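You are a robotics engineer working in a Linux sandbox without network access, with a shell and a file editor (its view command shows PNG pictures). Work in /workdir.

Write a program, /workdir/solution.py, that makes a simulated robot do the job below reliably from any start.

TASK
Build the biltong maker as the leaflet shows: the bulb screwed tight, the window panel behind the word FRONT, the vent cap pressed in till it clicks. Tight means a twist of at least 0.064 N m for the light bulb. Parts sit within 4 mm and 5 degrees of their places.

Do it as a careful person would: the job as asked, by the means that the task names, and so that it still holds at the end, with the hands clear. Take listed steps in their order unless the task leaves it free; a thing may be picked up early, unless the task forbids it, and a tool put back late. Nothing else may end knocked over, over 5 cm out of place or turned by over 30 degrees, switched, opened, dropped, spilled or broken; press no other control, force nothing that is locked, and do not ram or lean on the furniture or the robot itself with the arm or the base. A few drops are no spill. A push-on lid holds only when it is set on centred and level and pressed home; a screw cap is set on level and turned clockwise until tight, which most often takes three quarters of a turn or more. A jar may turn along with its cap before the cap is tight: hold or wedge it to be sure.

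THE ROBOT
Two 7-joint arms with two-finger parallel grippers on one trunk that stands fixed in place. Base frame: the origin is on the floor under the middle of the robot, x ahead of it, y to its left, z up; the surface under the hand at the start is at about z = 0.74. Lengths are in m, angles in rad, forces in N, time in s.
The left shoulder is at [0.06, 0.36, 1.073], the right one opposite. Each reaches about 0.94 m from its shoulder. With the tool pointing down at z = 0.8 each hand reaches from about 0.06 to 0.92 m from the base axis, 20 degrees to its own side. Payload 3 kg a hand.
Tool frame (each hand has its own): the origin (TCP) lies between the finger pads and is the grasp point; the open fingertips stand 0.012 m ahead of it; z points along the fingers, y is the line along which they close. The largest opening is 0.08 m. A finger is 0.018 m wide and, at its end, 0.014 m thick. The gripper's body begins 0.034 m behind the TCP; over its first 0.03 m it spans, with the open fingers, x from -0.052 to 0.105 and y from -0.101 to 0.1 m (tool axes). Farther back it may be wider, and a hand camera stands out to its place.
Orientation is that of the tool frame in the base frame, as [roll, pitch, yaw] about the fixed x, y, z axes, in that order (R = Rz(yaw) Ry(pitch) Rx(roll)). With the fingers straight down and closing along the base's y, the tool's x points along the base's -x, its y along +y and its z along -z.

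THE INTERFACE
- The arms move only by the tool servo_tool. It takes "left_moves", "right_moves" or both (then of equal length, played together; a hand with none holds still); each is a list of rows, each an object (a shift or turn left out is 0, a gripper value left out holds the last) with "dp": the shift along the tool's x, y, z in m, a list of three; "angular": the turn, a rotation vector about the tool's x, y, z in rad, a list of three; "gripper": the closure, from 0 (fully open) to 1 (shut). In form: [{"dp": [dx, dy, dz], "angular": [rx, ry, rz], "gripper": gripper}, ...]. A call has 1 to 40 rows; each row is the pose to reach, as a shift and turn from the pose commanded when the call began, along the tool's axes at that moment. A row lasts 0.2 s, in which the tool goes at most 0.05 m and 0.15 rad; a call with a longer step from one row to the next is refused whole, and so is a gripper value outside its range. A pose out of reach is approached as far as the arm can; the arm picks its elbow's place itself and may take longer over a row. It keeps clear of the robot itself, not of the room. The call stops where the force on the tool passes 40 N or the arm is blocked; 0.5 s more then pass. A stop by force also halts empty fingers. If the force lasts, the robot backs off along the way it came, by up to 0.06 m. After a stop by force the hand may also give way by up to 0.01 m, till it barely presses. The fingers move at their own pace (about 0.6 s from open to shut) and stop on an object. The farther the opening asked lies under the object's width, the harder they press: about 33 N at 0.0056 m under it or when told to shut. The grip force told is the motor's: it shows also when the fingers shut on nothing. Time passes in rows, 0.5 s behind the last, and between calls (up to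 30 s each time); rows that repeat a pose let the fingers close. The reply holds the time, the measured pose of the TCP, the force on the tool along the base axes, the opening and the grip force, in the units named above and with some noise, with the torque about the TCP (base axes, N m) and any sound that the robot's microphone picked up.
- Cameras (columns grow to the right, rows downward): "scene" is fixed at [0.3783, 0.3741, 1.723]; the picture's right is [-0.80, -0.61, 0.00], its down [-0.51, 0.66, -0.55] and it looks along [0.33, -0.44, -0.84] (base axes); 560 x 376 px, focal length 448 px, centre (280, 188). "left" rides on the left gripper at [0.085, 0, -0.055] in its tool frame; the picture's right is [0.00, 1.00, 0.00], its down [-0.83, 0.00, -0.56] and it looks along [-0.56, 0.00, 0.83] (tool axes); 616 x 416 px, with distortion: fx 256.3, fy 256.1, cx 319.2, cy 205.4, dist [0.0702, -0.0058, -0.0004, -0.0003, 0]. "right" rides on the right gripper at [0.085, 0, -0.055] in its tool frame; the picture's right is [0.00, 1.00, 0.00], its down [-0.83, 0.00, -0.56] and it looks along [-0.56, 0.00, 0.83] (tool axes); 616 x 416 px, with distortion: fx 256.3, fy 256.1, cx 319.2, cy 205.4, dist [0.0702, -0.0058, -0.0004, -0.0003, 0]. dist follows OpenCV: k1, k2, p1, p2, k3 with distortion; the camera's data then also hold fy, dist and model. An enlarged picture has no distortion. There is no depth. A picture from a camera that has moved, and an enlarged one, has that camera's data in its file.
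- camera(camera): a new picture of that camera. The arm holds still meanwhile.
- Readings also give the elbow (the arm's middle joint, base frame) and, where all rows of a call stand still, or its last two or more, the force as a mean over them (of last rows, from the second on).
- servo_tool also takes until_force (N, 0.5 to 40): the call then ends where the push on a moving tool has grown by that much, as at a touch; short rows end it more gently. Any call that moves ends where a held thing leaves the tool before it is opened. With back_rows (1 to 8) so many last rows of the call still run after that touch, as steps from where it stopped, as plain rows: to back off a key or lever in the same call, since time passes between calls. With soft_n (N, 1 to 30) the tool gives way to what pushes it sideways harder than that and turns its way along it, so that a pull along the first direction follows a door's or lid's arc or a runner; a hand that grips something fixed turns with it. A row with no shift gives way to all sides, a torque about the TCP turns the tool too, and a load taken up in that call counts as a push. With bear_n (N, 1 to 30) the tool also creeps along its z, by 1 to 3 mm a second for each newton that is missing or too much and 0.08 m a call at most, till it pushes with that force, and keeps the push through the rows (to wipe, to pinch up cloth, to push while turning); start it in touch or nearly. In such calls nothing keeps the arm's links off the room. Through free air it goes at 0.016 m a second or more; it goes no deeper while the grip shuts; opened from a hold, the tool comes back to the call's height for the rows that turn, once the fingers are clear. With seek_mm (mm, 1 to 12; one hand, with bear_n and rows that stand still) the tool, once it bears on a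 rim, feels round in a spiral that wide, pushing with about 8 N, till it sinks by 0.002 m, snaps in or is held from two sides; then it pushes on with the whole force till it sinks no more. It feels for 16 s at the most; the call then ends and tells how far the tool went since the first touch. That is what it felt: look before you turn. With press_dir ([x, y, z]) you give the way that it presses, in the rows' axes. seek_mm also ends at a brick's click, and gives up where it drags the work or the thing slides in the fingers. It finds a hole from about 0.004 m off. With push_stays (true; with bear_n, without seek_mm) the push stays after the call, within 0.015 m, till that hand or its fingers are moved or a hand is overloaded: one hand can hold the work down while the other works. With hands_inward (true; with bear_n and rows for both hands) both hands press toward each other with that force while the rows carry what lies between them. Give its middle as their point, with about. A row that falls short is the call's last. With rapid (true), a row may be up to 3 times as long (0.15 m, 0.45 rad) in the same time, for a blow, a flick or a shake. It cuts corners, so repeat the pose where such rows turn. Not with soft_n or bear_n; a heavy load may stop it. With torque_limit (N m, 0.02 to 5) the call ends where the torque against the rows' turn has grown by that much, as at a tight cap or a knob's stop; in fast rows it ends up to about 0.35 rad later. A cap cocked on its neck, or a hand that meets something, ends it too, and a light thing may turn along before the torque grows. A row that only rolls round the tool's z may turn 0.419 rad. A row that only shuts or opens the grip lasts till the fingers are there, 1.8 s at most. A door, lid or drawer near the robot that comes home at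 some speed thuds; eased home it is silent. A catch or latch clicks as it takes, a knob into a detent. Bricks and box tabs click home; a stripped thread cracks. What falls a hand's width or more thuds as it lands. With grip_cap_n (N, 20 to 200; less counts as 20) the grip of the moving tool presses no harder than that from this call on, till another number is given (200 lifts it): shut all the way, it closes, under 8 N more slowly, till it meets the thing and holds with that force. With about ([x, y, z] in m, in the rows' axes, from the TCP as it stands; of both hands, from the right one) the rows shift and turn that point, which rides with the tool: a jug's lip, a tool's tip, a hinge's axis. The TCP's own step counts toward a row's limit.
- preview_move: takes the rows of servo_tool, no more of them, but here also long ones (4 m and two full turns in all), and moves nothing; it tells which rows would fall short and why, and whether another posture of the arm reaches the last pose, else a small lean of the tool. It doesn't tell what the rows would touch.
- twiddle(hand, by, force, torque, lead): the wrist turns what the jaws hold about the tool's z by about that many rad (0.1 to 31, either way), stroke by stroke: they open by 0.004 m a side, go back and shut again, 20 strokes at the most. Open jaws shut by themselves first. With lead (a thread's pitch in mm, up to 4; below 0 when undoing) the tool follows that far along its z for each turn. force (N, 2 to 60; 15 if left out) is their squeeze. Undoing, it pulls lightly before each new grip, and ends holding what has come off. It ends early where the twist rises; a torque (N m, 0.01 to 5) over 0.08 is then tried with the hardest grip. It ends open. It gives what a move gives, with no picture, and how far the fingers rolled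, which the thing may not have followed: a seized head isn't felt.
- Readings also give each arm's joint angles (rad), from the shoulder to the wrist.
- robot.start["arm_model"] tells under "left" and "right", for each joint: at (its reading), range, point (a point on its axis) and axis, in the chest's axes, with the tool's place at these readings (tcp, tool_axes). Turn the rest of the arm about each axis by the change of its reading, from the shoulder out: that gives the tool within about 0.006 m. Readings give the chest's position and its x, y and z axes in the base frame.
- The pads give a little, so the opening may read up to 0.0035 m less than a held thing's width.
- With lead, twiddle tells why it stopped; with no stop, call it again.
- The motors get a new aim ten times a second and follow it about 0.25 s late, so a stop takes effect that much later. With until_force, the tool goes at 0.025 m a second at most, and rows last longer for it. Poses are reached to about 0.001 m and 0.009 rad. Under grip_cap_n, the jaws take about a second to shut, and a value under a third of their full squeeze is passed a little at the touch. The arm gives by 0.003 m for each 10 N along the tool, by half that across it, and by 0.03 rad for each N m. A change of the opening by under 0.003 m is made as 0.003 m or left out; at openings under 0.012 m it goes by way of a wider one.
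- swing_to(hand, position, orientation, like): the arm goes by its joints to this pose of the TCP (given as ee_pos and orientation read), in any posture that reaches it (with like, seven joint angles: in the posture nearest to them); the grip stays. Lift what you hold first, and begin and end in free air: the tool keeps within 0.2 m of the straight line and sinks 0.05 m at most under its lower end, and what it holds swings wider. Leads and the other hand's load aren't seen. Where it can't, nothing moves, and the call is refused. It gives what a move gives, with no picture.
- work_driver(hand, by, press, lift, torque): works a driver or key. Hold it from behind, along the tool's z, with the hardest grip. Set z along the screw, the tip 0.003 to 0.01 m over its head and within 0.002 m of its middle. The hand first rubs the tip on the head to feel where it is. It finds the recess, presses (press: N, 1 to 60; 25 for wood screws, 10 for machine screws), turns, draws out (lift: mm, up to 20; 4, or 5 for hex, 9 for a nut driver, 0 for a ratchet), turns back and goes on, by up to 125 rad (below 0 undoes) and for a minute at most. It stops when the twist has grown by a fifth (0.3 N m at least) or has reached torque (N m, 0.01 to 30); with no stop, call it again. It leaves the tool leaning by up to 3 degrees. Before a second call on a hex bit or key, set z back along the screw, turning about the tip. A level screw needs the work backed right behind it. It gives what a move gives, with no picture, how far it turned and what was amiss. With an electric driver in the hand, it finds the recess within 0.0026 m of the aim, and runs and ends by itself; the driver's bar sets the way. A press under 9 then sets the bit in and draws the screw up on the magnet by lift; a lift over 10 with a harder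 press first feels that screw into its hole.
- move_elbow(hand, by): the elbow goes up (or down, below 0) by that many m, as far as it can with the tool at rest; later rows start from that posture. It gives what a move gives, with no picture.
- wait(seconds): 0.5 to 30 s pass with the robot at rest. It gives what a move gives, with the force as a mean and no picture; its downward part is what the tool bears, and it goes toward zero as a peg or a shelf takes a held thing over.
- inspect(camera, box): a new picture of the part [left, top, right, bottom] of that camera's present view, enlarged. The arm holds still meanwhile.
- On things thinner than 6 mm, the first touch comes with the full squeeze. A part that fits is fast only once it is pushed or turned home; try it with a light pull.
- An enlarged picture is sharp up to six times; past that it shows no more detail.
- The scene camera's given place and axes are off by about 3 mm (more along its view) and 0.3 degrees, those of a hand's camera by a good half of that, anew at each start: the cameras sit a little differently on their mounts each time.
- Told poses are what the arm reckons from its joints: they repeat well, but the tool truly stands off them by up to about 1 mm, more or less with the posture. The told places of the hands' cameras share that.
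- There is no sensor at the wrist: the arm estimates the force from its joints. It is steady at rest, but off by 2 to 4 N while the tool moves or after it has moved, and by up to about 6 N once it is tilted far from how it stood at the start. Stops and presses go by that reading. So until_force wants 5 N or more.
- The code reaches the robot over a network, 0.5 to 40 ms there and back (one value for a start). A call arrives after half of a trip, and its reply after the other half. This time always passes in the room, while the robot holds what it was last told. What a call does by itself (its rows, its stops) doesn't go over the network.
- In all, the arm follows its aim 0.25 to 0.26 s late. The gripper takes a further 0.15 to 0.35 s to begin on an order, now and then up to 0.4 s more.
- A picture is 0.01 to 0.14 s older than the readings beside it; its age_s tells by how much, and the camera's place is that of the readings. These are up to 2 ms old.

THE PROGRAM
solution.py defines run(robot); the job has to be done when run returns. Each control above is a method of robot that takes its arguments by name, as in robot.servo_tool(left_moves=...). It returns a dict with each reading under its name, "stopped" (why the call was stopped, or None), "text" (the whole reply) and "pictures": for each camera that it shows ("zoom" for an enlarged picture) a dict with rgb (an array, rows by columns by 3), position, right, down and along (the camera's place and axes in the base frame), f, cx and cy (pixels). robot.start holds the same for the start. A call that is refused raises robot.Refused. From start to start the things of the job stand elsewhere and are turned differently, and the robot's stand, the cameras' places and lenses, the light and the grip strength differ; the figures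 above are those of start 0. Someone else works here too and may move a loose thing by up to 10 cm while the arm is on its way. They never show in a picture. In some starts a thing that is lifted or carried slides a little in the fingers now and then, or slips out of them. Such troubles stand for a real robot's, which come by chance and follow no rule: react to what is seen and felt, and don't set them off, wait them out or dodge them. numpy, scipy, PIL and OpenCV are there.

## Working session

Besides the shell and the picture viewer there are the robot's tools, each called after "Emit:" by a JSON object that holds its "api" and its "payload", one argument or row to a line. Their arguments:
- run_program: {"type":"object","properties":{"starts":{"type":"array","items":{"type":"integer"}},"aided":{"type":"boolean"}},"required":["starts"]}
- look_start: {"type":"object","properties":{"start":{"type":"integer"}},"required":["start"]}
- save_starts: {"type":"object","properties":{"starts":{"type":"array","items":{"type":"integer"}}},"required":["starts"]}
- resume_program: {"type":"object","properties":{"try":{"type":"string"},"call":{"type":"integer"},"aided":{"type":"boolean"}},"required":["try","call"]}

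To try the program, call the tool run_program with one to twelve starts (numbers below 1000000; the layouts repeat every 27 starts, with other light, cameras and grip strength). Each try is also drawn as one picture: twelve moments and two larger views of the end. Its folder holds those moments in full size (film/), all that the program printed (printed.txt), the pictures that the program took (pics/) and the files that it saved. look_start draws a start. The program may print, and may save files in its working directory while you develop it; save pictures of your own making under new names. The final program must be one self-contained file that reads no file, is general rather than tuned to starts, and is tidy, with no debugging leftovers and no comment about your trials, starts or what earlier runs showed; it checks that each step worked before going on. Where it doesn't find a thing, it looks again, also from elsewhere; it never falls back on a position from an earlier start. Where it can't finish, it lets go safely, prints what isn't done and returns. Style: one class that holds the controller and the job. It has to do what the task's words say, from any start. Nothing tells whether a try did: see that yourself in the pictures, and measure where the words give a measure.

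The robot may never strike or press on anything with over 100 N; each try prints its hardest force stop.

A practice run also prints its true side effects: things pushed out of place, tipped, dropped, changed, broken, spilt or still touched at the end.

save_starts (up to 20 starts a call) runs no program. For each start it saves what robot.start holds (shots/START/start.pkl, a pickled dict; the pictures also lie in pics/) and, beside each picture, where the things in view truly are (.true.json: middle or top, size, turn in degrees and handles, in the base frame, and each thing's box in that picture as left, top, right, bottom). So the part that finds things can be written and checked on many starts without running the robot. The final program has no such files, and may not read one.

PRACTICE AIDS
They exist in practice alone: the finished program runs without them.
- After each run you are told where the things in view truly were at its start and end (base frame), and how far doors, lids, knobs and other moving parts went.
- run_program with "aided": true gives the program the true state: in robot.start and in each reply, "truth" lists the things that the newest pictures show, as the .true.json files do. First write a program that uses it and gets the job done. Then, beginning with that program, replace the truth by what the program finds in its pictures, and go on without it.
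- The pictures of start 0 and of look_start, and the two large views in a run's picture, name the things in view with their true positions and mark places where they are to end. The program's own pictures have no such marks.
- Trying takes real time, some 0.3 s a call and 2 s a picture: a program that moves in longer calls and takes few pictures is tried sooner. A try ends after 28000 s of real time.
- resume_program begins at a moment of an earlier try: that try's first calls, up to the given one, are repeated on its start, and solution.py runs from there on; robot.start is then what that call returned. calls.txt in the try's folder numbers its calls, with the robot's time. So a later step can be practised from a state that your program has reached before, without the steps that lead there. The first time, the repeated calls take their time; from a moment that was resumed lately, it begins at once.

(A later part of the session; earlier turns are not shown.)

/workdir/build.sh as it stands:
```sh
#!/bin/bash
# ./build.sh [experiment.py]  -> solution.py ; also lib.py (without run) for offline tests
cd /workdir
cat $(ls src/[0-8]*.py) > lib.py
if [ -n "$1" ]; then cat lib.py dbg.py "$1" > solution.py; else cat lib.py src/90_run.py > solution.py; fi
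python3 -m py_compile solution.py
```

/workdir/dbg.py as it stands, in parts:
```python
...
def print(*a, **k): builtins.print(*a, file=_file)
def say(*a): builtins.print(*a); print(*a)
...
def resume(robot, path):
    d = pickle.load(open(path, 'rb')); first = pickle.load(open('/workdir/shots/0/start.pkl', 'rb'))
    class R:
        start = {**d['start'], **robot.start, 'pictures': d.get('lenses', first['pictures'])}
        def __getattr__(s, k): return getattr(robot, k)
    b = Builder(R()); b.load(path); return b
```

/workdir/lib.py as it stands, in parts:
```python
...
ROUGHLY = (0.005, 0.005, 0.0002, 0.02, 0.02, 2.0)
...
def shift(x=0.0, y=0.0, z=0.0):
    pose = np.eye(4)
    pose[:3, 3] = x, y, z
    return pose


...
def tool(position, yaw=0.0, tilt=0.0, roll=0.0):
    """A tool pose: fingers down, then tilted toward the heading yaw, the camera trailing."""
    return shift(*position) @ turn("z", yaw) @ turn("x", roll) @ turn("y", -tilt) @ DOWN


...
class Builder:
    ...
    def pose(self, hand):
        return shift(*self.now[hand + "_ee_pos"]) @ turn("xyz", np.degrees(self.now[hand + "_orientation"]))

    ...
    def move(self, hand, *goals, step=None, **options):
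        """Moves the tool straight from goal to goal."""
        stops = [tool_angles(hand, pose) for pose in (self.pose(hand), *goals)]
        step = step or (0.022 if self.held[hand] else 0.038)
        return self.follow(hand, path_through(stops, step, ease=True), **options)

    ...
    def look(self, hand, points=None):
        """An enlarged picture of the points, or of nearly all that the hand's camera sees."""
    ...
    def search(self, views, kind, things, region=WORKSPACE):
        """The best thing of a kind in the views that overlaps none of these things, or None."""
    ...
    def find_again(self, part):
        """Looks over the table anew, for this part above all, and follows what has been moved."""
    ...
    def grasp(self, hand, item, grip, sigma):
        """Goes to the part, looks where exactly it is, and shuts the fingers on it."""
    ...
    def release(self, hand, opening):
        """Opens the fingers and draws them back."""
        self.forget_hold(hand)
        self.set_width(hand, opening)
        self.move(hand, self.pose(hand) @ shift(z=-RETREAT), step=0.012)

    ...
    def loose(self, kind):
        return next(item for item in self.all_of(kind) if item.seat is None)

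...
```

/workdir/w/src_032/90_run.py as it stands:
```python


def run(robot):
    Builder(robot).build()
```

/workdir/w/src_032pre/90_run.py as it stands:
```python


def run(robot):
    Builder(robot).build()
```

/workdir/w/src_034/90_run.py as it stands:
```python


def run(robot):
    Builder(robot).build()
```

Emit:
{"api": "run_program", "payload": {
  "starts": [74,75,76,77,78,79,80,81,82,83,84,85],
  "aided": true
}}

```text
start 74: the program ran to its end; ended at 893 s after 378 calls; force stops 0; side effects: none; picture: runs/034_start74/film.png
truly, at the start (base frame, m): back panel middle [0.753, 0.39, 0.866], turned -5.0 degrees; window panel middle [0.744, 0.287, 0.866], turned -5.0 degrees; gauze panel middle [0.749, 0.344, 0.865], turned -5.0 degrees; gauze panel middle [0.74, 0.241, 0.865], turned -5.0 degrees; drip pan middle [0.556, -0.364, 0.749], turned -79.0 degrees; hanging rod middle [0.491, -0.021, 0.76], turned -81.0 degrees; hanging rod middle [0.525, -0.016, 0.76], turned -81.0 degrees; hanging rod middle [0.56, -0.01, 0.76], turned -81.0 degrees; vented lid middle [0.753, -0.296, 0.758], turned -84.0 degrees; light bulb middle [0.545, 0.231, 0.78], turned -113.0 degrees; vent cap middle [0.584, -0.198, 0.752], turned -108.0 degrees; rod rest middle [0.525, -0.016, 0.75], turned -81.0 degrees; bulb stand middle [0.545, 0.231, 0.752], turned -113.0 degrees; grooved base middle [0.695, -0.02, 0.804], turned -90.0 degrees; panel holder middle [0.746, 0.309, 0.758], turned -95.0 degrees
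truly, at the end (base frame, m): back panel middle [0.762, -0.02, 0.869], turned -90.0 degrees; window panel middle [0.626, -0.021, 0.869], turned -90.0 degrees; gauze panel middle [0.695, 0.082, 0.869], turned 180.0 degrees; gauze panel middle [0.695, -0.122, 0.869], turned 0.0 degrees; drip pan middle [0.693, -0.019, 0.867], turned 90.0 degrees; hanging rod middle [0.694, -0.019, 0.971], turned -90.0 degrees; hanging rod middle [0.66, -0.021, 0.971], turned 90.0 degrees; hanging rod middle [0.729, -0.022, 0.971], turned 90.0 degrees; vented lid middle [0.694, -0.021, 0.995], turned -90.0 degrees; light bulb middle [0.694, -0.02, 0.815], turned -113.0 degrees; vent cap middle [0.694, -0.021, 1.015], turned -107.0 degrees
not seated: [] calls 378 t 893

start 75: the program ran to its end; ended at 851 s after 361 calls; force stops 0; side effects: none; picture: runs/034_start75/film.png
truly, at the start (base frame, m): back panel middle [0.794, 0.354, 0.866], turned 7.0 degrees; window panel middle [0.806, 0.251, 0.866], turned 7.0 degrees; gauze panel middle [0.799, 0.308, 0.865], turned 7.0 degrees; gauze panel middle [0.812, 0.205, 0.865], turned 7.0 degrees; drip pan middle [0.592, -0.321, 0.749], turned -80.0 degrees; hanging rod middle [0.541, -0.004, 0.76], turned -87.0 degrees; hanging rod middle [0.503, -0.182, 0.746], turned 90.0 degrees; hanging rod middle [0.611, 0.0, 0.76], turned -87.0 degrees; vented lid middle [0.776, -0.357, 0.758], turned 97.0 degrees; light bulb middle [0.571, 0.211, 0.78], turned -88.0 degrees; vent cap middle [0.614, -0.166, 0.752], turned -80.0 degrees; bulb stand middle [0.571, 0.211, 0.752], turned -88.0 degrees; grooved base middle [0.745, -0.02, 0.804], turned -90.0 degrees; rod rest middle [0.576, -0.002, 0.75], turned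 -87.0 degrees; panel holder middle [0.804, 0.273, 0.758], turned -83.0 degrees
truly, at the end (base frame, m): back panel middle [0.811, -0.019, 0.869], turned -90.0 degrees; window panel middle [0.675, -0.021, 0.869], turned -90.0 degrees; gauze panel middle [0.744, 0.081, 0.869], turned -180.0 degrees; gauze panel middle [0.745, -0.122, 0.869], turned 0.0 degrees; drip pan middle [0.743, -0.018, 0.867], turned -90.0 degrees; hanging rod middle [0.744, -0.019, 0.971], turned -90.0 degrees; hanging rod middle [0.779, -0.02, 0.971], turned -90.0 degrees; vented lid middle [0.743, -0.02, 0.995], turned 90.0 degrees; light bulb middle [0.743, -0.02, 0.815], turned -87.0 degrees; vent cap middle [0.743, -0.02, 1.015], turned -80.0 degrees
not seated: [] calls 361 t 851

start 76: the program ran to its end; ended at 851 s after 367 calls; force stops 0; side effects: none; picture: runs/034_start76/film.png
truly, at the start (base frame, m): back panel middle [0.731, 0.429, 0.866], turned -8.0 degrees; window panel middle [0.716, 0.326, 0.866], turned -8.0 degrees; gauze panel middle [0.724, 0.384, 0.865], turned -8.0 degrees; gauze panel middle [0.71, 0.281, 0.865], turned -8.0 degrees; drip pan middle [0.538, -0.351, 0.749], turned -83.0 degrees; hanging rod middle [0.496, 0.031, 0.76], turned -84.0 degrees; hanging rod middle [0.531, 0.034, 0.76], turned -84.0 degrees; hanging rod middle [0.566, 0.038, 0.76], turned -84.0 degrees; vented lid middle [0.744, -0.243, 0.758], turned 1.0 degrees; light bulb middle [0.549, 0.192, 0.78], turned -90.0 degrees; vent cap middle [0.507, -0.144, 0.752], turned -79.0 degrees; bulb stand middle [0.549, 0.192, 0.752], turned -90.0 degrees; panel holder middle [0.719, 0.349, 0.758], turned -98.0 degrees
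truly, at the end (base frame, m): back panel middle [0.762, 0.031, 0.869], turned -90.0 degrees; window panel middle [0.627, 0.03, 0.869], turned -90.0 degrees; gauze panel middle [0.694, 0.132, 0.869], turned -180.0 degrees; gauze panel middle [0.695, -0.072, 0.869], turned 0.0 degrees; drip pan middle [0.693, 0.031, 0.867], turned 91.0 degrees; hanging rod middle [0.694, 0.028, 0.971], turned -90.0 degrees; hanging rod middle [0.66, 0.029, 0.971], turned 90.0 degrees; hanging rod middle [0.729, 0.031, 0.971], turned -90.0 degrees; vented lid middle [0.696, 0.029, 0.995], turned 90.0 degrees; light bulb middle [0.694, 0.03, 0.815], turned -89.0 degrees; vent cap middle [0.696, 0.029, 1.015], turned -78.0 degrees
not seated: [] calls 367 t 851

start 77: the program ran to its end; ended at 870 s after 379 calls; force stops 0; side effects: none; picture: runs/034_start77/film.png
truly, at the start (base frame, m): back panel middle [0.767, 0.32, 0.866], turned -8.0 degrees; window panel middle [0.753, 0.217, 0.866], turned -8.0 degrees; gauze panel middle [0.761, 0.274, 0.865], turned -8.0 degrees; gauze panel middle [0.746, 0.171, 0.865], turned -8.0 degrees; drip pan middle [0.591, -0.36, 0.749], turned -74.0 degrees; hanging rod middle [0.532, -0.008, 0.76], turned -87.0 degrees; hanging rod middle [0.567, -0.006, 0.76], turned -87.0 degrees; hanging rod middle [0.602, -0.004, 0.76], turned -87.0 degrees; vented lid middle [0.79, -0.439, 0.758], turned -80.0 degrees; light bulb middle [0.552, 0.193, 0.78], turned -80.0 degrees; vent cap middle [0.655, -0.194, 0.752], turned -102.0 degrees; panel holder middle [0.756, 0.239, 0.758], turned -98.0 degrees; bulb stand middle [0.552, 0.193, 0.752], turned -80.0 degrees; grooved base middle [0.745, -0.02, 0.804], turned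 -90.0 degrees; rod rest middle [0.566, -0.006, 0.75], turned -87.0 degrees
truly, at the end (base frame, m): back panel middle [0.812, -0.02, 0.869], turned -90.0 degrees; window panel middle [0.677, -0.02, 0.869], turned -90.0 degrees; gauze panel middle [0.745, 0.082, 0.87], turned 180.0 degrees; gauze panel middle [0.745, -0.122, 0.869], turned 0.0 degrees; drip pan middle [0.744, -0.019, 0.867], turned -90.0 degrees; hanging rod middle [0.745, -0.018, 0.971], turned -90.0 degrees; hanging rod middle [0.779, -0.018, 0.971], turned -90.0 degrees; vented lid middle [0.746, -0.019, 0.995], turned -90.0 degrees; light bulb middle [0.744, -0.02, 0.815], turned -80.0 degrees; vent cap middle [0.746, -0.019, 1.015], turned -102.0 degrees
not seated: [] calls 379 t 870

start 78: the program ran to its end; ended at 868 s after 378 calls; force stops 0; side effects: none; picture: runs/034_start78/film.png
truly, at the start (base frame, m): back panel middle [0.74, 0.211, 0.866], turned -3.0 degrees; window panel middle [0.735, 0.107, 0.866], turned -3.0 degrees; gauze panel middle [0.738, 0.165, 0.865], turned -3.0 degrees; gauze panel middle [0.733, 0.061, 0.865], turned -3.0 degrees; drip pan middle [0.566, -0.547, 0.749], turned 94.0 degrees; hanging rod middle [0.481, -0.139, 0.76], turned -85.0 degrees; hanging rod middle [0.516, -0.136, 0.76], turned -85.0 degrees; hanging rod middle [0.551, -0.133, 0.76], turned -85.0 degrees; vented lid middle [0.726, -0.389, 0.758], turned -90.0 degrees; light bulb middle [0.522, 0.089, 0.78], turned -108.0 degrees; vent cap middle [0.531, -0.359, 0.752], turned 73.0 degrees; bulb stand middle [0.522, 0.089, 0.752], turned -108.0 degrees; panel holder middle [0.737, 0.13, 0.758], turned -93.0 degrees; grooved base middle [0.695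, -0.12, 0.804], turned -90.0 degrees; rod rest middle [0.515, -0.136, 0.75], turned -85.0 degrees
truly, at the end (base frame, m): back panel middle [0.762, -0.119, 0.869], turned -90.0 degrees; window panel middle [0.627, -0.121, 0.869], turned -90.0 degrees; gauze panel middle [0.694, -0.017, 0.87], turned -180.0 degrees; gauze panel middle [0.696, -0.222, 0.869], turned 0.0 degrees; drip pan middle [0.695, -0.118, 0.867], turned -89.0 degrees; hanging rod middle [0.66, -0.119, 0.971], turned -90.0 degrees; hanging rod middle [0.694, -0.119, 0.971], turned -90.0 degrees; hanging rod middle [0.73, -0.119, 0.971], turned -90.0 degrees; vented lid middle [0.696, -0.119, 0.995], turned -90.0 degrees; light bulb middle [0.694, -0.12, 0.815], turned -107.0 degrees; vent cap middle [0.696, -0.119, 1.015], turned 74.0 degrees
TROUBLE [79] the fingers didn't get round the pan
not seated: [] calls 378 t 868

start 79: the program ran to its end; ended at 903 s after 388 calls; force stops 0; side effects: none; picture: runs/034_start79/film.png
truly, at the start (base frame, m): back panel middle [0.719, 0.334, 0.866], turned 10.0 degrees; window panel middle [0.737, 0.231, 0.866], turned 10.0 degrees; gauze panel middle [0.727, 0.288, 0.865], turned 10.0 degrees; gauze panel middle [0.744, 0.186, 0.865], turned 10.0 degrees; drip pan middle [0.585, -0.336, 0.749], turned -87.0 degrees; hanging rod middle [0.546, -0.018, 0.76], turned -89.0 degrees; hanging rod middle [0.581, -0.017, 0.76], turned -89.0 degrees; hanging rod middle [0.616, -0.016, 0.76], turned -89.0 degrees; vented lid middle [0.788, -0.344, 0.758], turned 64.0 degrees; light bulb middle [0.54, 0.128, 0.78], turned -97.0 degrees; vent cap middle [0.573, -0.168, 0.752], turned -105.0 degrees; panel holder middle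 [0.733, 0.254, 0.758], turned -80.0 degrees; bulb stand middle [0.54, 0.128, 0.752], turned -97.0 degrees; grooved base middle [0.745, -0.02, 0.804], turned -90.0 degrees; rod rest middle [0.58, -0.017, 0.75], turned -89.0 degrees
truly, at the end (base frame, m): back panel middle [0.812, -0.02, 0.869], turned -90.0 degrees; window panel middle [0.676, -0.021, 0.869], turned -90.0 degrees; gauze panel middle [0.745, 0.082, 0.869], turned 180.0 degrees; gauze panel middle [0.745, -0.122, 0.869], turned 0.0 degrees; drip pan middle [0.744, -0.018, 0.867], turned -91.0 degrees; hanging rod middle [0.746, -0.021, 0.971], turned -90.0 degrees; hanging rod middle [0.71, -0.021, 0.971], turned -90.0 degrees; hanging rod middle [0.78, -0.021, 0.971], turned -90.0 degrees; vented lid middle [0.744, -0.02, 0.995], turned 90.0 degrees; light bulb middle [0.744, -0.02, 0.815], turned -98.0 degrees; vent cap middle [0.744, -0.02, 1.015], turned -105.0 degrees
TROUBLE [263] the rod slipped out of the fingers
not seated: [] calls 388 t 903

start 80: the program ran to its end; ended at 885 s after 395 calls; force stops 0; side effects: none; picture: runs/034_start80/film.png
truly, at the start (base frame, m): back panel middle [0.838, 0.216, 0.866], turned -7.0 degrees; window panel middle [0.825, 0.112, 0.866], turned -7.0 degrees; gauze panel middle [0.832, 0.17, 0.865], turned -7.0 degrees; gauze panel middle [0.82, 0.066, 0.865], turned -7.0 degrees; drip pan middle [0.607, -0.464, 0.749], turned -20.0 degrees; hanging rod middle [0.53, -0.11, 0.76], turned -89.0 degrees; hanging rod middle [0.565, -0.109, 0.76], turned -89.0 degrees; hanging rod middle [0.6, -0.108, 0.76], turned -89.0 degrees; vented lid middle [0.824, -0.448, 0.758], turned -89.0 degrees; light bulb middle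 [0.589, 0.107, 0.78], turned -72.0 degrees; vent cap middle [0.632, -0.329, 0.752], turned -88.0 degrees; bulb stand middle [0.589, 0.107, 0.752], turned -72.0 degrees; rod rest middle [0.564, -0.109, 0.75], turned -89.0 degrees; grooved base middle [0.745, -0.12, 0.804], turned -90.0 degrees; panel holder middle [0.828, 0.135, 0.758], turned -97.0 degrees
truly, at the end (base frame, m): back panel middle [0.812, -0.12, 0.869], turned -90.0 degrees; window panel middle [0.677, -0.119, 0.869], turned -90.0 degrees; gauze panel middle [0.745, -0.018, 0.869], turned 180.0 degrees; gauze panel middle [0.744, -0.222, 0.869], turned 0.0 degrees; drip pan middle [0.745, -0.12, 0.867], turned -90.0 degrees; hanging rod middle [0.709, -0.118, 0.971], turned -90.0 degrees; hanging rod middle [0.745, -0.119, 0.971], turned -90.0 degrees; hanging rod middle [0.779, -0.119, 0.971], turned -90.0 degrees; vented lid middle [0.745, -0.12, 0.995], turned -90.0 degrees; light bulb middle [0.745, -0.12, 0.815], turned -72.0 degrees; vent cap middle [0.745, -0.12, 1.015], turned -88.0 degrees
not seated: [] calls 395 t 886

start 81: the program ran to its end; ended at 1022 s after 448 calls; force stops 0; side effects: none; picture: runs/034_start81/film.png
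truly, at the start (base frame, m): back panel middle [0.799, 0.269, 0.866], turned -7.0 degrees; window panel middle [0.787, 0.166, 0.866], turned -7.0 degrees; gauze panel middle [0.794, 0.223, 0.865], turned -7.0 degrees; gauze panel middle [0.782, 0.12, 0.865], turned -7.0 degrees; drip pan middle [0.536, -0.468, 0.749], turned -83.0 degrees; hanging rod middle [0.489, -0.103, 0.76], turned -97.0 degrees; hanging rod middle [0.523, -0.107, 0.76], turned -97.0 degrees; hanging rod middle [0.558, -0.112, 0.76], turned -97.0 degrees; vented lid middle [0.708, -0.428, 0.758], turned -87.0 degrees; light bulb middle [0.594, 0.094, 0.78], turned -79.0 degrees; vent cap middle [0.551, -0.305, 0.752], turned -87.0 degrees; bulb stand middle [0.594, 0.094, 0.752], turned -79.0 degrees; panel holder middle [0.79, 0.188, 0.758], turned -97.0 degrees; rod rest middle [0.523, -0.107, 0.75], turned -97.0 degrees; grooved base middle [0.695, -0.12, 0.804], turned -90.0 degrees
truly, at the end (base frame, m): back panel middle [0.762, -0.119, 0.869], turned -90.0 degrees; window panel middle [0.626, -0.118, 0.869], turned -90.0 degrees; gauze panel middle [0.693, -0.017, 0.869], turned 180.0 degrees; gauze panel middle [0.693, -0.221, 0.869], turned 0.0 degrees; drip pan middle [0.694, -0.117, 0.867], turned 90.0 degrees; hanging rod middle [0.694, -0.117, 0.971], turned -90.0 degrees; hanging rod middle [0.658, -0.119, 0.971], turned -90.0 degrees; hanging rod middle [0.729, -0.118, 0.971], turned -90.0 degrees; vented lid middle [0.693, -0.118, 0.995], turned -90.0 degrees; light bulb middle [0.694, -0.119, 0.815], turned -78.0 degrees; vent cap middle [0.533, -0.141, 0.756], turned -75.0 degrees
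TROUBLE [109] the pan has slid in the fingers
TROUBLE [401] the cap slipped out of the fingers
TROUBLE [412] there is no way to get the cap to its place
TROUBLE [423] there is no way to get the cap to its place
TROUBLE [434] there is no way to get the cap to its place
TROUBLE [445] there is no way to get the cap to its place
FAILED cap
not seated: ['cap'] calls 448 t 1022

start 82: the program ran to its end; ended at 718 s after 292 calls; force stops 0; side effects: none; picture: runs/034_start82/film.png
truly, at the start (base frame, m): back panel middle [0.765, 0.362, 0.866], turned -2.0 degrees; window panel middle [0.762, 0.258, 0.866], turned -2.0 degrees; gauze panel middle [0.764, 0.316, 0.865], turned -2.0 degrees; gauze panel middle [0.76, 0.212, 0.865], turned -2.0 degrees; drip pan middle [0.582, -0.277, 0.749], turned -98.0 degrees; hanging rod middle [0.536, 0.043, 0.76], turned -98.0 degrees; hanging rod middle [0.571, 0.039, 0.76], turned -98.0 degrees; hanging rod middle [0.605, 0.034, 0.76], turned -98.0 degrees; vented lid middle [0.779, -0.286, 0.758], turned -91.0 degrees; light bulb middle [0.566, 0.241, 0.78], turned -103.0 degrees; vent cap middle [0.565, -0.12, 0.752], turned -70.0 degrees; rod rest middle [0.57, 0.039, 0.75], turned -98.0 degrees
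truly, at the end (base frame, m): back panel middle [0.813, 0.031, 0.869], turned -90.0 degrees; window panel middle [0.677, 0.031, 0.869], turned -90.0 degrees; gauze panel middle [0.745, 0.132, 0.869], turned 180.0 degrees; gauze panel middle [0.744, -0.072, 0.869], turned 0.0 degrees; drip pan middle [0.746, 0.032, 0.867], turned -90.0 degrees; hanging rod middle [0.537, 0.043, 0.76], turned -98.0 degrees; hanging rod middle [0.572, 0.039, 0.76], turned -98.0 degrees; hanging rod middle [0.781, 0.03, 0.971], turned 90.0 degrees; vented lid middle [0.779, -0.286, 0.758], turned -91.0 degrees; light bulb middle [0.745, 0.03, 0.815], turned -99.0 degrees; vent cap middle [0.565, -0.12, 0.752], turned -70.0 degrees
TROUBLE [227] the rod slipped out of the fingers
TROUBLE [242] the rod is nowhere to be seen
TROUBLE [260] the rod is nowhere to be seen
TROUBLE [275] the rod is nowhere to be seen
TROUBLE [290] the rod is nowhere to be seen
FAILED r0
not seated: ['lid', 'rod', 'rod', 'rod', 'cap'] calls 292 t 718

start 83: the program ran to its end; ended at 920 s after 387 calls; force stops 0; side effects: none; picture: runs/034_start83/film.png
truly, at the start (base frame, m): back panel middle [0.723, 0.276, 0.866], turned -16.0 degrees; window panel middle [0.695, 0.176, 0.866], turned -16.0 degrees; gauze panel middle [0.711, 0.232, 0.865], turned -16.0 degrees; gauze panel middle [0.682, 0.132, 0.865], turned -16.0 degrees; drip pan middle [0.534, -0.435, 0.749], turned -95.0 degrees; hanging rod middle [0.506, -0.106, 0.76], turned -86.0 degrees; hanging rod middle [0.541, -0.104, 0.76], turned -86.0 degrees; hanging rod middle [0.576, -0.101, 0.76], turned -86.0 degrees; vented lid middle [0.718, -0.45, 0.758], turned -100.0 degrees; light bulb middle [0.492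, 0.042, 0.78], turned -106.0 degrees; vent cap middle [0.552, -0.275, 0.752], turned -112.0 degrees; panel holder middle [0.701, 0.198, 0.758], turned -106.0 degrees; bulb stand middle [0.492, 0.042, 0.752], turned -106.0 degrees; rod rest middle [0.54, -0.104, 0.75], turned -86.0 degrees; grooved base middle [0.695, -0.12, 0.804], turned -90.0 degrees
truly, at the end (base frame, m): back panel middle [0.762, -0.12, 0.869], turned -90.0 degrees; window panel middle [0.627, -0.121, 0.869], turned -90.0 degrees; gauze panel middle [0.693, -0.018, 0.869], turned -180.0 degrees; gauze panel middle [0.695, -0.222, 0.869], turned 0.0 degrees; drip pan middle [0.694, -0.118, 0.867], turned 90.0 degrees; hanging rod middle [0.659, -0.121, 0.971], turned -90.0 degrees; hanging rod middle [0.73, -0.12, 0.971], turned -89.0 degrees; vented lid middle [0.695, -0.119, 0.995], turned -90.0 degrees; light bulb middle [0.694, -0.12, 0.815], turned -105.0 degrees; vent cap middle [0.695, -0.119, 1.015], turned -112.0 degrees
not seated: [] calls 387 t 920

start 84: the program ran to its end; ended at 867 s after 368 calls; force stops 0; side effects: none; picture: runs/034_start84/film.png
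truly, at the start (base frame, m): back panel middle [0.645, 0.294, 0.866], turned 19.0 degrees; window panel middle [0.678, 0.196, 0.866], turned 19.0 degrees; gauze panel middle [0.66, 0.25, 0.865], turned 19.0 degrees; gauze panel middle [0.693, 0.152, 0.865], turned 19.0 degrees; drip pan middle [0.541, -0.419, 0.749], turned -99.0 degrees; hanging rod middle [0.482, -0.114, 0.76], turned -89.0 degrees; hanging rod middle [0.517, -0.114, 0.76], turned -89.0 degrees; hanging rod middle [0.552, -0.114, 0.76], turned -89.0 degrees; vented lid middle [0.767, -0.49, 0.758], turned -97.0 degrees; light bulb middle [0.48, 0.084, 0.78], turned -93.0 degrees; vent cap middle [0.503, -0.267, 0.752], turned -95.0 degrees; rod rest middle [0.517, -0.114, 0.75], turned -89.0 degrees; bulb stand middle [0.48, 0.084, 0.752], turned -93.0 degrees; grooved base middle [0.695, -0.12, 0.804], turned -90.0 degrees
truly, at the end (base frame, m): back panel middle [0.762, -0.12, 0.869], turned -90.0 degrees; window panel middle [0.626, -0.12, 0.869], turned -90.0 degrees; gauze panel middle [0.694, -0.017, 0.869], turned 180.0 degrees; gauze panel middle [0.695, -0.221, 0.869], turned 0.0 degrees; drip pan middle [0.693, -0.118, 0.867], turned 90.0 degrees; hanging rod middle [0.66, -0.118, 0.971], turned -90.0 degrees; hanging rod middle [0.695, -0.119, 0.971], turned -90.0 degrees; hanging rod middle [0.729, -0.121, 0.971], turned -90.0 degrees; vented lid middle [0.694, -0.119, 0.995], turned -90.0 degrees; light bulb middle [0.694, -0.12, 0.815], turned -92.0 degrees; vent cap middle [0.694, -0.119, 1.015], turned -95.0 degrees
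TROUBLE [74] the pan is not where it was seen
not seated: [] calls 368 t 867

start 85: the program ran to its end; ended at 293 s after 85 calls; force stops 0; side effects: none; picture: runs/034_start85/film.png
truly, at the start (base frame, m): back panel middle [0.615, 0.344, 0.866], turned 15.0 degrees; window panel middle [0.643, 0.243, 0.866], turned 15.0 degrees; gauze panel middle [0.628, 0.299, 0.865], turned 15.0 degrees; gauze panel middle [0.655, 0.199, 0.865], turned 15.0 degrees; drip pan middle [0.518, -0.372, 0.749], turned -84.0 degrees; hanging rod middle [0.48, -0.073, 0.76], turned -94.0 degrees; hanging rod middle [0.514, -0.076, 0.76], turned -94.0 degrees; hanging rod middle [0.59, -0.013, 0.746], turned -89.0 degrees; vented lid middle [0.722, -0.36, 0.758], turned 77.0 degrees; light bulb middle [0.525, 0.092, 0.78], turned -85.0 degrees; vent cap middle [0.493, -0.223, 0.752], turned -84.0 degrees; panel holder middle [0.637, 0.265, 0.758], turned -75.0 degrees; bulb stand middle [0.525, 0.092, 0.752], turned -85.0 degrees; rod rest middle [0.514, -0.076, 0.75], turned -94.0 degrees; grooved base middle [0.695, -0.07, 0.804], turned -90.0 degrees
truly, at the end (base frame, m): back panel middle [0.615, 0.344, 0.866], turned 15.0 degrees; window panel middle [0.643, 0.243, 0.866], turned 15.0 degrees; gauze panel middle [0.628, 0.299, 0.865], turned 15.0 degrees; gauze panel middle [0.655, 0.199, 0.865], turned 15.0 degrees; drip pan middle [0.518, -0.372, 0.749], turned -84.0 degrees; hanging rod middle [0.48, -0.073, 0.76], turned -94.0 degrees; hanging rod middle [0.514, -0.076, 0.76], turned -94.0 degrees; hanging rod middle [0.59, -0.013, 0.746], turned -89.0 degrees; vented lid middle [0.722, -0.36, 0.758], turned 77.0 degrees; light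 bulb middle [0.525, 0.092, 0.78], turned -85.0 degrees; vent cap middle [0.493, -0.223, 0.752], turned -84.0 degrees
TROUBLE [39] there is no way to get a rod from beside the base
TROUBLE [50] there is no way to get a rod from beside the base
TROUBLE [61] there is no way to get a rod from beside the base
TROUBLE [72] there is no way to get a rod from beside the base
TROUBLE [83] there is no way to get a rod from beside the base
FAILED room2
not seated: ['lid', 'gauze', 'window', 'gauze', 'back', 'pan', 'rod', 'rod', 'rod', 'cap', 'bulb'] calls 85 t 293
```

```bash
cd /workdir; cat lf.sh; ./lf.sh 034_start82 212 245 | cut -c1-200
```

```text
#!/bin/bash
# lf.sh RUN from to : log between two call numbers, with truth
( sed 's/  */ /g; s/\[ /[/g; s/ \]/]/g' /workdir/runs/$1/log.txt | grep "^ \[\|^PLAN\|^CONF\|^TROU" | grep -v " go " | awk -F'[][]' '/^ \[/{n=$2} {print n+0"\t"$0}'; awk -F'[][]' '{print $2-0.5"\t  TRUE"$0}' /workdir/runs/$1/truth.txt ) | sort -s -n -k1,1 | awk -F'\t' -v a=$2 -v b=$3 '$1>=a&&$1<=b{print $2}' | sed 's/stopped in row/row/; s/the force on the tool changed by as much as//; s/ moved.*//' | cut -c1-${W:-130}
 [216] fit31 rod [0.5799 0.3984 0.746] ypr [0.12 0. -0.] q 0.60
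 [220] fit32 rod [0.58 0.3976 0.746] ypr [0.12 0. -0.] q 0.68
 [221] GRIP rod w 0.0109 f 25.5
 [227] swing_to LOST stopped (left hand): the held thing left the tool; the commanded pose is now the measured one 0 []
TROUBLE [227] the rod slipped out of the fingers
TROUBLE [242] the rod is nowhere to be seen
TROUBLE [260] the rod is nowhere to be seen
TROUBLE [275] the rod is nowhere to be seen
TROUBLE [290] the rod is nowhere to be seen
  TRUE[229] hanging rod [0.781, 0.03, 0.971] yaw 90.0 tilt 45
```

```bash
cd /workdir && ./lf.sh 034_start81 388 413 | cut -c1-200; echo; ./lf.sh 034_start81 88 112 | cut -c1-200
```

```text
 [390] fit55 cap [0.5517 -0.3039 0.74] ypr [-0. 0. 0.] q 0.47
 [394] fit56 cap [0.5523 -0.3041 0.7399] ypr [-0. 0. 0.] q 0.49
 [395] GRIP cap w 0.0499 f 37.8
 [401] servo_tool LOST row 6 (right hand): the held thing left the tool; the commanded pose is now the measured one 1 ['heard: thu
TROUBLE [401] the cap slipped out of the fingers
PLAN cap cost 101.58 left [0, 0, 26, -120, 0, -30] spin -90 cpu 0.8
TROUBLE [412] there is no way to get the cap to its place
PLAN cap cost 101.58 left [0, 0, 26, -120, 0, -30] spin -90 cpu 0.7
TROUBLE [423] there is no way to get the cap to its place
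PLAN cap cost 101.58 left [0, 0, 26, -120, 0, -30] spin -90 cpu 0.8
TROUBLE [434] there is no way to get the cap to its place
PLAN cap cost 101.58 left [0, 0, 26, -120, 0, -30] spin -90 cpu 0.8
TROUBLE [445] there is no way to get the cap to its place
  TRUE[403] vent cap [0.533, -0.141, 0.756] yaw -75.0 tilt 0

 [88] fit12 pan [0.5373 -0.4678 0.74] ypr [6.55 0. 0.] q 0.60
 [92] fit13 pan [0.5374 -0.4678 0.74] ypr [6.64 -0. 0.] q 0.66
 [93] GRIP pan w 0.0027 f 37.8
  TRUE[99] drip pan [0.693, -0.118, 0.892] yaw 90.0 tilt 2
 [103] fit14 pan [0.6932 -0.1191 0.895] ypr [179.88 0.2 -0.91] q 0.21
 [103] fit14 base [0.6939 -0.1182 0.7403] ypr [-0.23 -0. 0.] q 0.68
 [103] fit15 pan [0.6924 -0.1184 0.8826] ypr [179.66 -2.55 0.67] q 0.55
 [103] fit15 base [0.6938 -0.1183 0.7403] ypr [-0.24 -0. 0.] q 0.70
 [103] SIGHT pan False q 0.55 slid [-0.6 0.9 8.9]mm [-2.57 0.55 0.14]deg
TROUBLE [109] the pan has slid in the fingers
PLAN pan cost 0.00 right [50, 0, 18, -90, 0, 0] spin 180 cpu 0.0
```

```bash
cd /workdir && for d in runs/034_*; do echo -n "${d: -2} f=$(grep -m1 'GRIP back' $d/log.txt | awk '{print $NF}'): "; python3 - $d <<'EOF'
import sys,re,numpy as np
o=[]
for l in open(sys.argv[1]+'/log.txt'):
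    m=re.search(r'SIGHT (\w+) (\w+) q (\S+) slid \[(.*?)\]mm \[(.*?)\]',l)
    if m:
        v=np.array(m[4].split()+m[5].split(),float)
        if np.abs(v).max()>2.5 or float(m[3])<.38: o.append(f'{m[1]} q{m[3]} {v.round(0).astype(int).tolist()}')
    m=re.search(r'insert -> False (.*?)mm',l)
    if m: o.append('MISS '+m[1].split()[-1])
    if 'WIDTH' in l or 'LOST' in l: o.append(l.strip()[:50])
print('; '.join(o))
EOF
done; ./lf.sh 034_start79 250 265 | cut -c1-200; grep -h "go right\|go left" runs/034_start81/log.txt | tail -12 | head -5
```

```text
74 f=39.2: MISS 5.4]
75 f=24.1: back q0.56 [-1, 0, 1, 0, -3, 0]
76 f=40.3: pan q0.58 [-2, 2, 4, -1, 1, 1]
77 f=29.8: 
78 f=32.6: [61] servo_tool WIDTH right 0.0434 -> 0.043; rod q0.66 [-3, 0, 1, 0, 0, 0]
79 f=31.1: pan q0.37 [-1, 1, 2, 0, 0, 0]; [263] servo_tool LOST stopped in row 11 (right han
80 f=28.2: 
81 f=38.0: bulb q0.44 [-1, 0, 2, 2, 3, 0]; pan q0.55 [-1, 1, 9, -3, 1, 0]; pan q0.55 [-3, 1, 3, -1, 0, 0]; [401] servo_tool LOST stopped in row 6 (right hand
82 f=25.7: [56] servo_tool WIDTH left 0.0432 -> 0.0425; bulb q0.44 [1, 1, 2, 2, -6, 0]; pan q0.54 [0, 1, 6, -2, 1, 0]; [227] swing_to LOST stopped (left hand): the held 
83 f=32.5: cap q0.37 [0, 0, -1, 0, 0, 0]
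84 f=35.0: 
85 f=: 
  TRUE[251] gauze panel [0.745, 0.086, 0.87] yaw 180.0 tilt 2
  TRUE[251] gauze panel [0.744, -0.12, 0.869] yaw 0.0 tilt 1
  TRUE[251] hanging rod [0.779, -0.016, 0.971] yaw -90.0 tilt 9
 [252] fit34 rod [0.7786 -0.0196 0.9711] ypr [179.8 10.12 -0.12] q 0.53
 [252] fit34 base [0.744 -0.0213 0.74] ypr [-0.28 -0. -0.] q 0.47
 [252] fit34 gauze [0.7437 -0.1291 0.752] ypr [-0.29 -0. -1.29] q 0.40
 [252] fit34 gauze [0.7445 0.0864 0.7518] ypr [179.74 0.01 1.92] q 0.55
CONFIRM rod True [0.3 -1.9 0.1]mm [-0.13 0.12 0.07]deg q 0.53
PLAN rod cost 0.33 right [0, 0, 8, -90, 0, 0] spin 180 cpu 2.0
 [256] fit35 rod [0.6405 -0.54 0.746] ypr [90.3 0. -0.] q 0.59
 [260] fit36 rod [0.6395 -0.5402 0.746] ypr [90.28 0. -0.] q 0.63
 [261] GRIP rod w 0.0107 f 31.4
 [263] servo_tool LOST row 11 (right hand): the held thing left the tool; the commanded pose is now the measured one 1 ['heard: th
TROUBLE [263] the rod slipped out of the fingers
PLAN rod cost 0.34 right [0, 0, 8, -90, 0, 0] spin 180 cpu 1.9
  [428] t=981 go right [ 0.62 -0.1   1.23  0.    0.   -8.  ] elbow y -0.28 sw -2 cpu 0.1
  [430] t=985 go right [ 0.52 -0.45  1.2   0.    0.   -0.  ] elbow y -0.40 sw 7 cpu 0.1
  [431] t=988 go left [  0.51  -0.14   1.01   0.     0.   -19.  ] elbow y 0.20 sw -3 cpu 0.1
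  [433] t=990 go left [ 0.45 -0.14  1.    0.    0.   -7.  ] elbow y 0.22 sw -2 cpu 0.0
  [435] t=998 go left [ 0.6   0.27  1.23  0.    0.   -8.  ] elbow y 0.34 sw 1 cpu 0.1
```

```bash
cd /workdir && grep "==== s1[45]" runs/034_start81/log.txt; grep -B3 "slipped" runs/032_start63/log.txt | cut -c1-150; grep "PLAN rod" runs/032_start63/log.txt | tail -5; cat > e15.py <<'EOF'
RUN,K='034_start81',15
def run(robot):
    b=resume(robot,f'/workdir/runs/{RUN}/s{K}.pkl');cap=b.loose('cap');h='right'
    def tell(s):
        b.look(h);t=[t for t in b.now['truth'] if t['name']=='vent cap'][0]
        say(s,'t',round(b.now['t']),'dz',round(1e3*(t['centre'][2]-0.012-cap.pose[2,3]),1),'tilt',t['tilt'])
    for k in range(5):
        try:
            b.grasp(h,cap,tool((0,0,0.0145),0),ROUGHLY);P=b.pose(h)
            b.move(h,shift(z=.04)@P,step=.006);tell('up')
            b.move(h,shift(0,-.12,.05)@P,shift(.05,-.12,.05)@P);tell('away')
            b.move(h,shift(z=.04)@P);tell('back')
            b.move(h,P,step=.005,until_force=6);b.release(h,.075);cap.pose=cap.home
        except RuntimeError as e:
            say(e);b.find_again(cap)
EOF
./build.sh e15.py
```

```text
==== s14 call 354 t=843
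==== s15 call 387 t=900
  [295] t=726 go right [ 0.58 -0.58  0.82 90.    0.   -0.  ] elbow y -0.46 sw 2 cpu 0.1
  [296] fit30 rod [ 0.5795 -0.5802  0.746 ] ypr [ 0.08  0.   -0.  ] q 0.61 moved [-0.5 -0.2 -0. ]mm [-0.    0.    0.08]deg
   [302] servo_tool LOST stopped in row 17 (right hand): the held thing left the tool; the commanded pose is now the measured one 1 ['heard: thud']
TROUBLE [302] the rod slipped out of the fingers
PLAN rod cost 0.33 right [-1, 0, 8, 90, -10, 0] spin 180 cpu 0.4
PLAN rod cost 0.54 right [0, 30, 8, -90, 0, 0] spin 180 cpu 1.8
PLAN rod cost 0.53 right [0, 0, 8, 90, 0, 0] spin 0 cpu 1.7
PLAN rod cost 0.54 right [0, 0, 8, 90, 0, 0] spin 0 cpu 2.1
PLAN rod cost 0.24 right [0, 0, 8, 90, 0, 0] spin 0 cpu 2.4
```

Emit:
{"api": "resume_program", "payload": {
  "try": "034_start81",
  "call": 387,
  "aided": true
}}

```text
start 81: the program ran to its end; ended at 1016 s after 82 calls; force stops 0; side effects: none; picture: runs/035_start81/film.png
truly, at the start (base frame, m): back panel middle [0.799, 0.269, 0.866], turned -7.0 degrees; window panel middle [0.787, 0.166, 0.866], turned -7.0 degrees; gauze panel middle [0.794, 0.223, 0.865], turned -7.0 degrees; gauze panel middle [0.782, 0.12, 0.865], turned -7.0 degrees; drip pan middle [0.536, -0.468, 0.749], turned -83.0 degrees; hanging rod middle [0.489, -0.103, 0.76], turned -97.0 degrees; hanging rod middle [0.523, -0.107, 0.76], turned -97.0 degrees; hanging rod middle [0.558, -0.112, 0.76], turned -97.0 degrees; vented lid middle [0.708, -0.428, 0.758], turned -87.0 degrees; light bulb middle [0.594, 0.094, 0.78], turned -79.0 degrees; vent cap middle [0.551, -0.305, 0.752], turned -87.0 degrees; bulb stand middle [0.594, 0.094, 0.752], turned -79.0 degrees; panel holder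 middle [0.79, 0.188, 0.758], turned -97.0 degrees; rod rest middle [0.523, -0.107, 0.75], turned -97.0 degrees; grooved base middle [0.695, -0.12, 0.804], turned -90.0 degrees
truly, at the end (base frame, m): back panel middle [0.762, -0.119, 0.869], turned -90.0 degrees; window panel middle [0.626, -0.118, 0.869], turned -90.0 degrees; gauze panel middle [0.693, -0.017, 0.869], turned 180.0 degrees; gauze panel middle [0.693, -0.221, 0.869], turned 0.0 degrees; drip pan middle [0.694, -0.117, 0.867], turned 90.0 degrees; hanging rod middle [0.694, -0.117, 0.971], turned -90.0 degrees; hanging rod middle [0.658, -0.119, 0.971], turned -90.0 degrees; hanging rod middle [0.729, -0.118, 0.971], turned -90.0 degrees; vented lid middle [0.693, -0.118, 0.995], turned -90.0 degrees; light bulb middle [0.694, -0.119, 0.815], turned -78.0 degrees; vent cap middle [0.553, -0.302, 0.752], turned -87.0 degrees; rod rest middle [0.523, -0.107, 0.75], turned -97.0 degrees; grooved base middle [0.694, -0.119, 0.804], turned -90.0 degrees; bulb stand middle [0.594, 0.094, 0.752], turned -79.0 degrees; leaflet middle [0.981, -0.335, 0.873], turned -96.0 degrees
up t 914 dz 0.2 tilt 0
away t 917 dz 0.5 tilt 0
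back t 919 dz -0.1 tilt 0
up t 937 dz -0.1 tilt 0
away t 940 dz -0.0 tilt 0
back t 942 dz -0.0 tilt 0
up t 960 dz -0.2 tilt 0
away t 963 dz -0.1 tilt 0
back t 965 dz -0.0 tilt 0
up t 982 dz -0.4 tilt 0
away t 986 dz -0.4 tilt 0
back t 988 dz 0.1 tilt 0
up t 1004 dz 0.3 tilt 0
away t 1008 dz 0.4 tilt 0
back t 1010 dz 0.5 tilt 0
```

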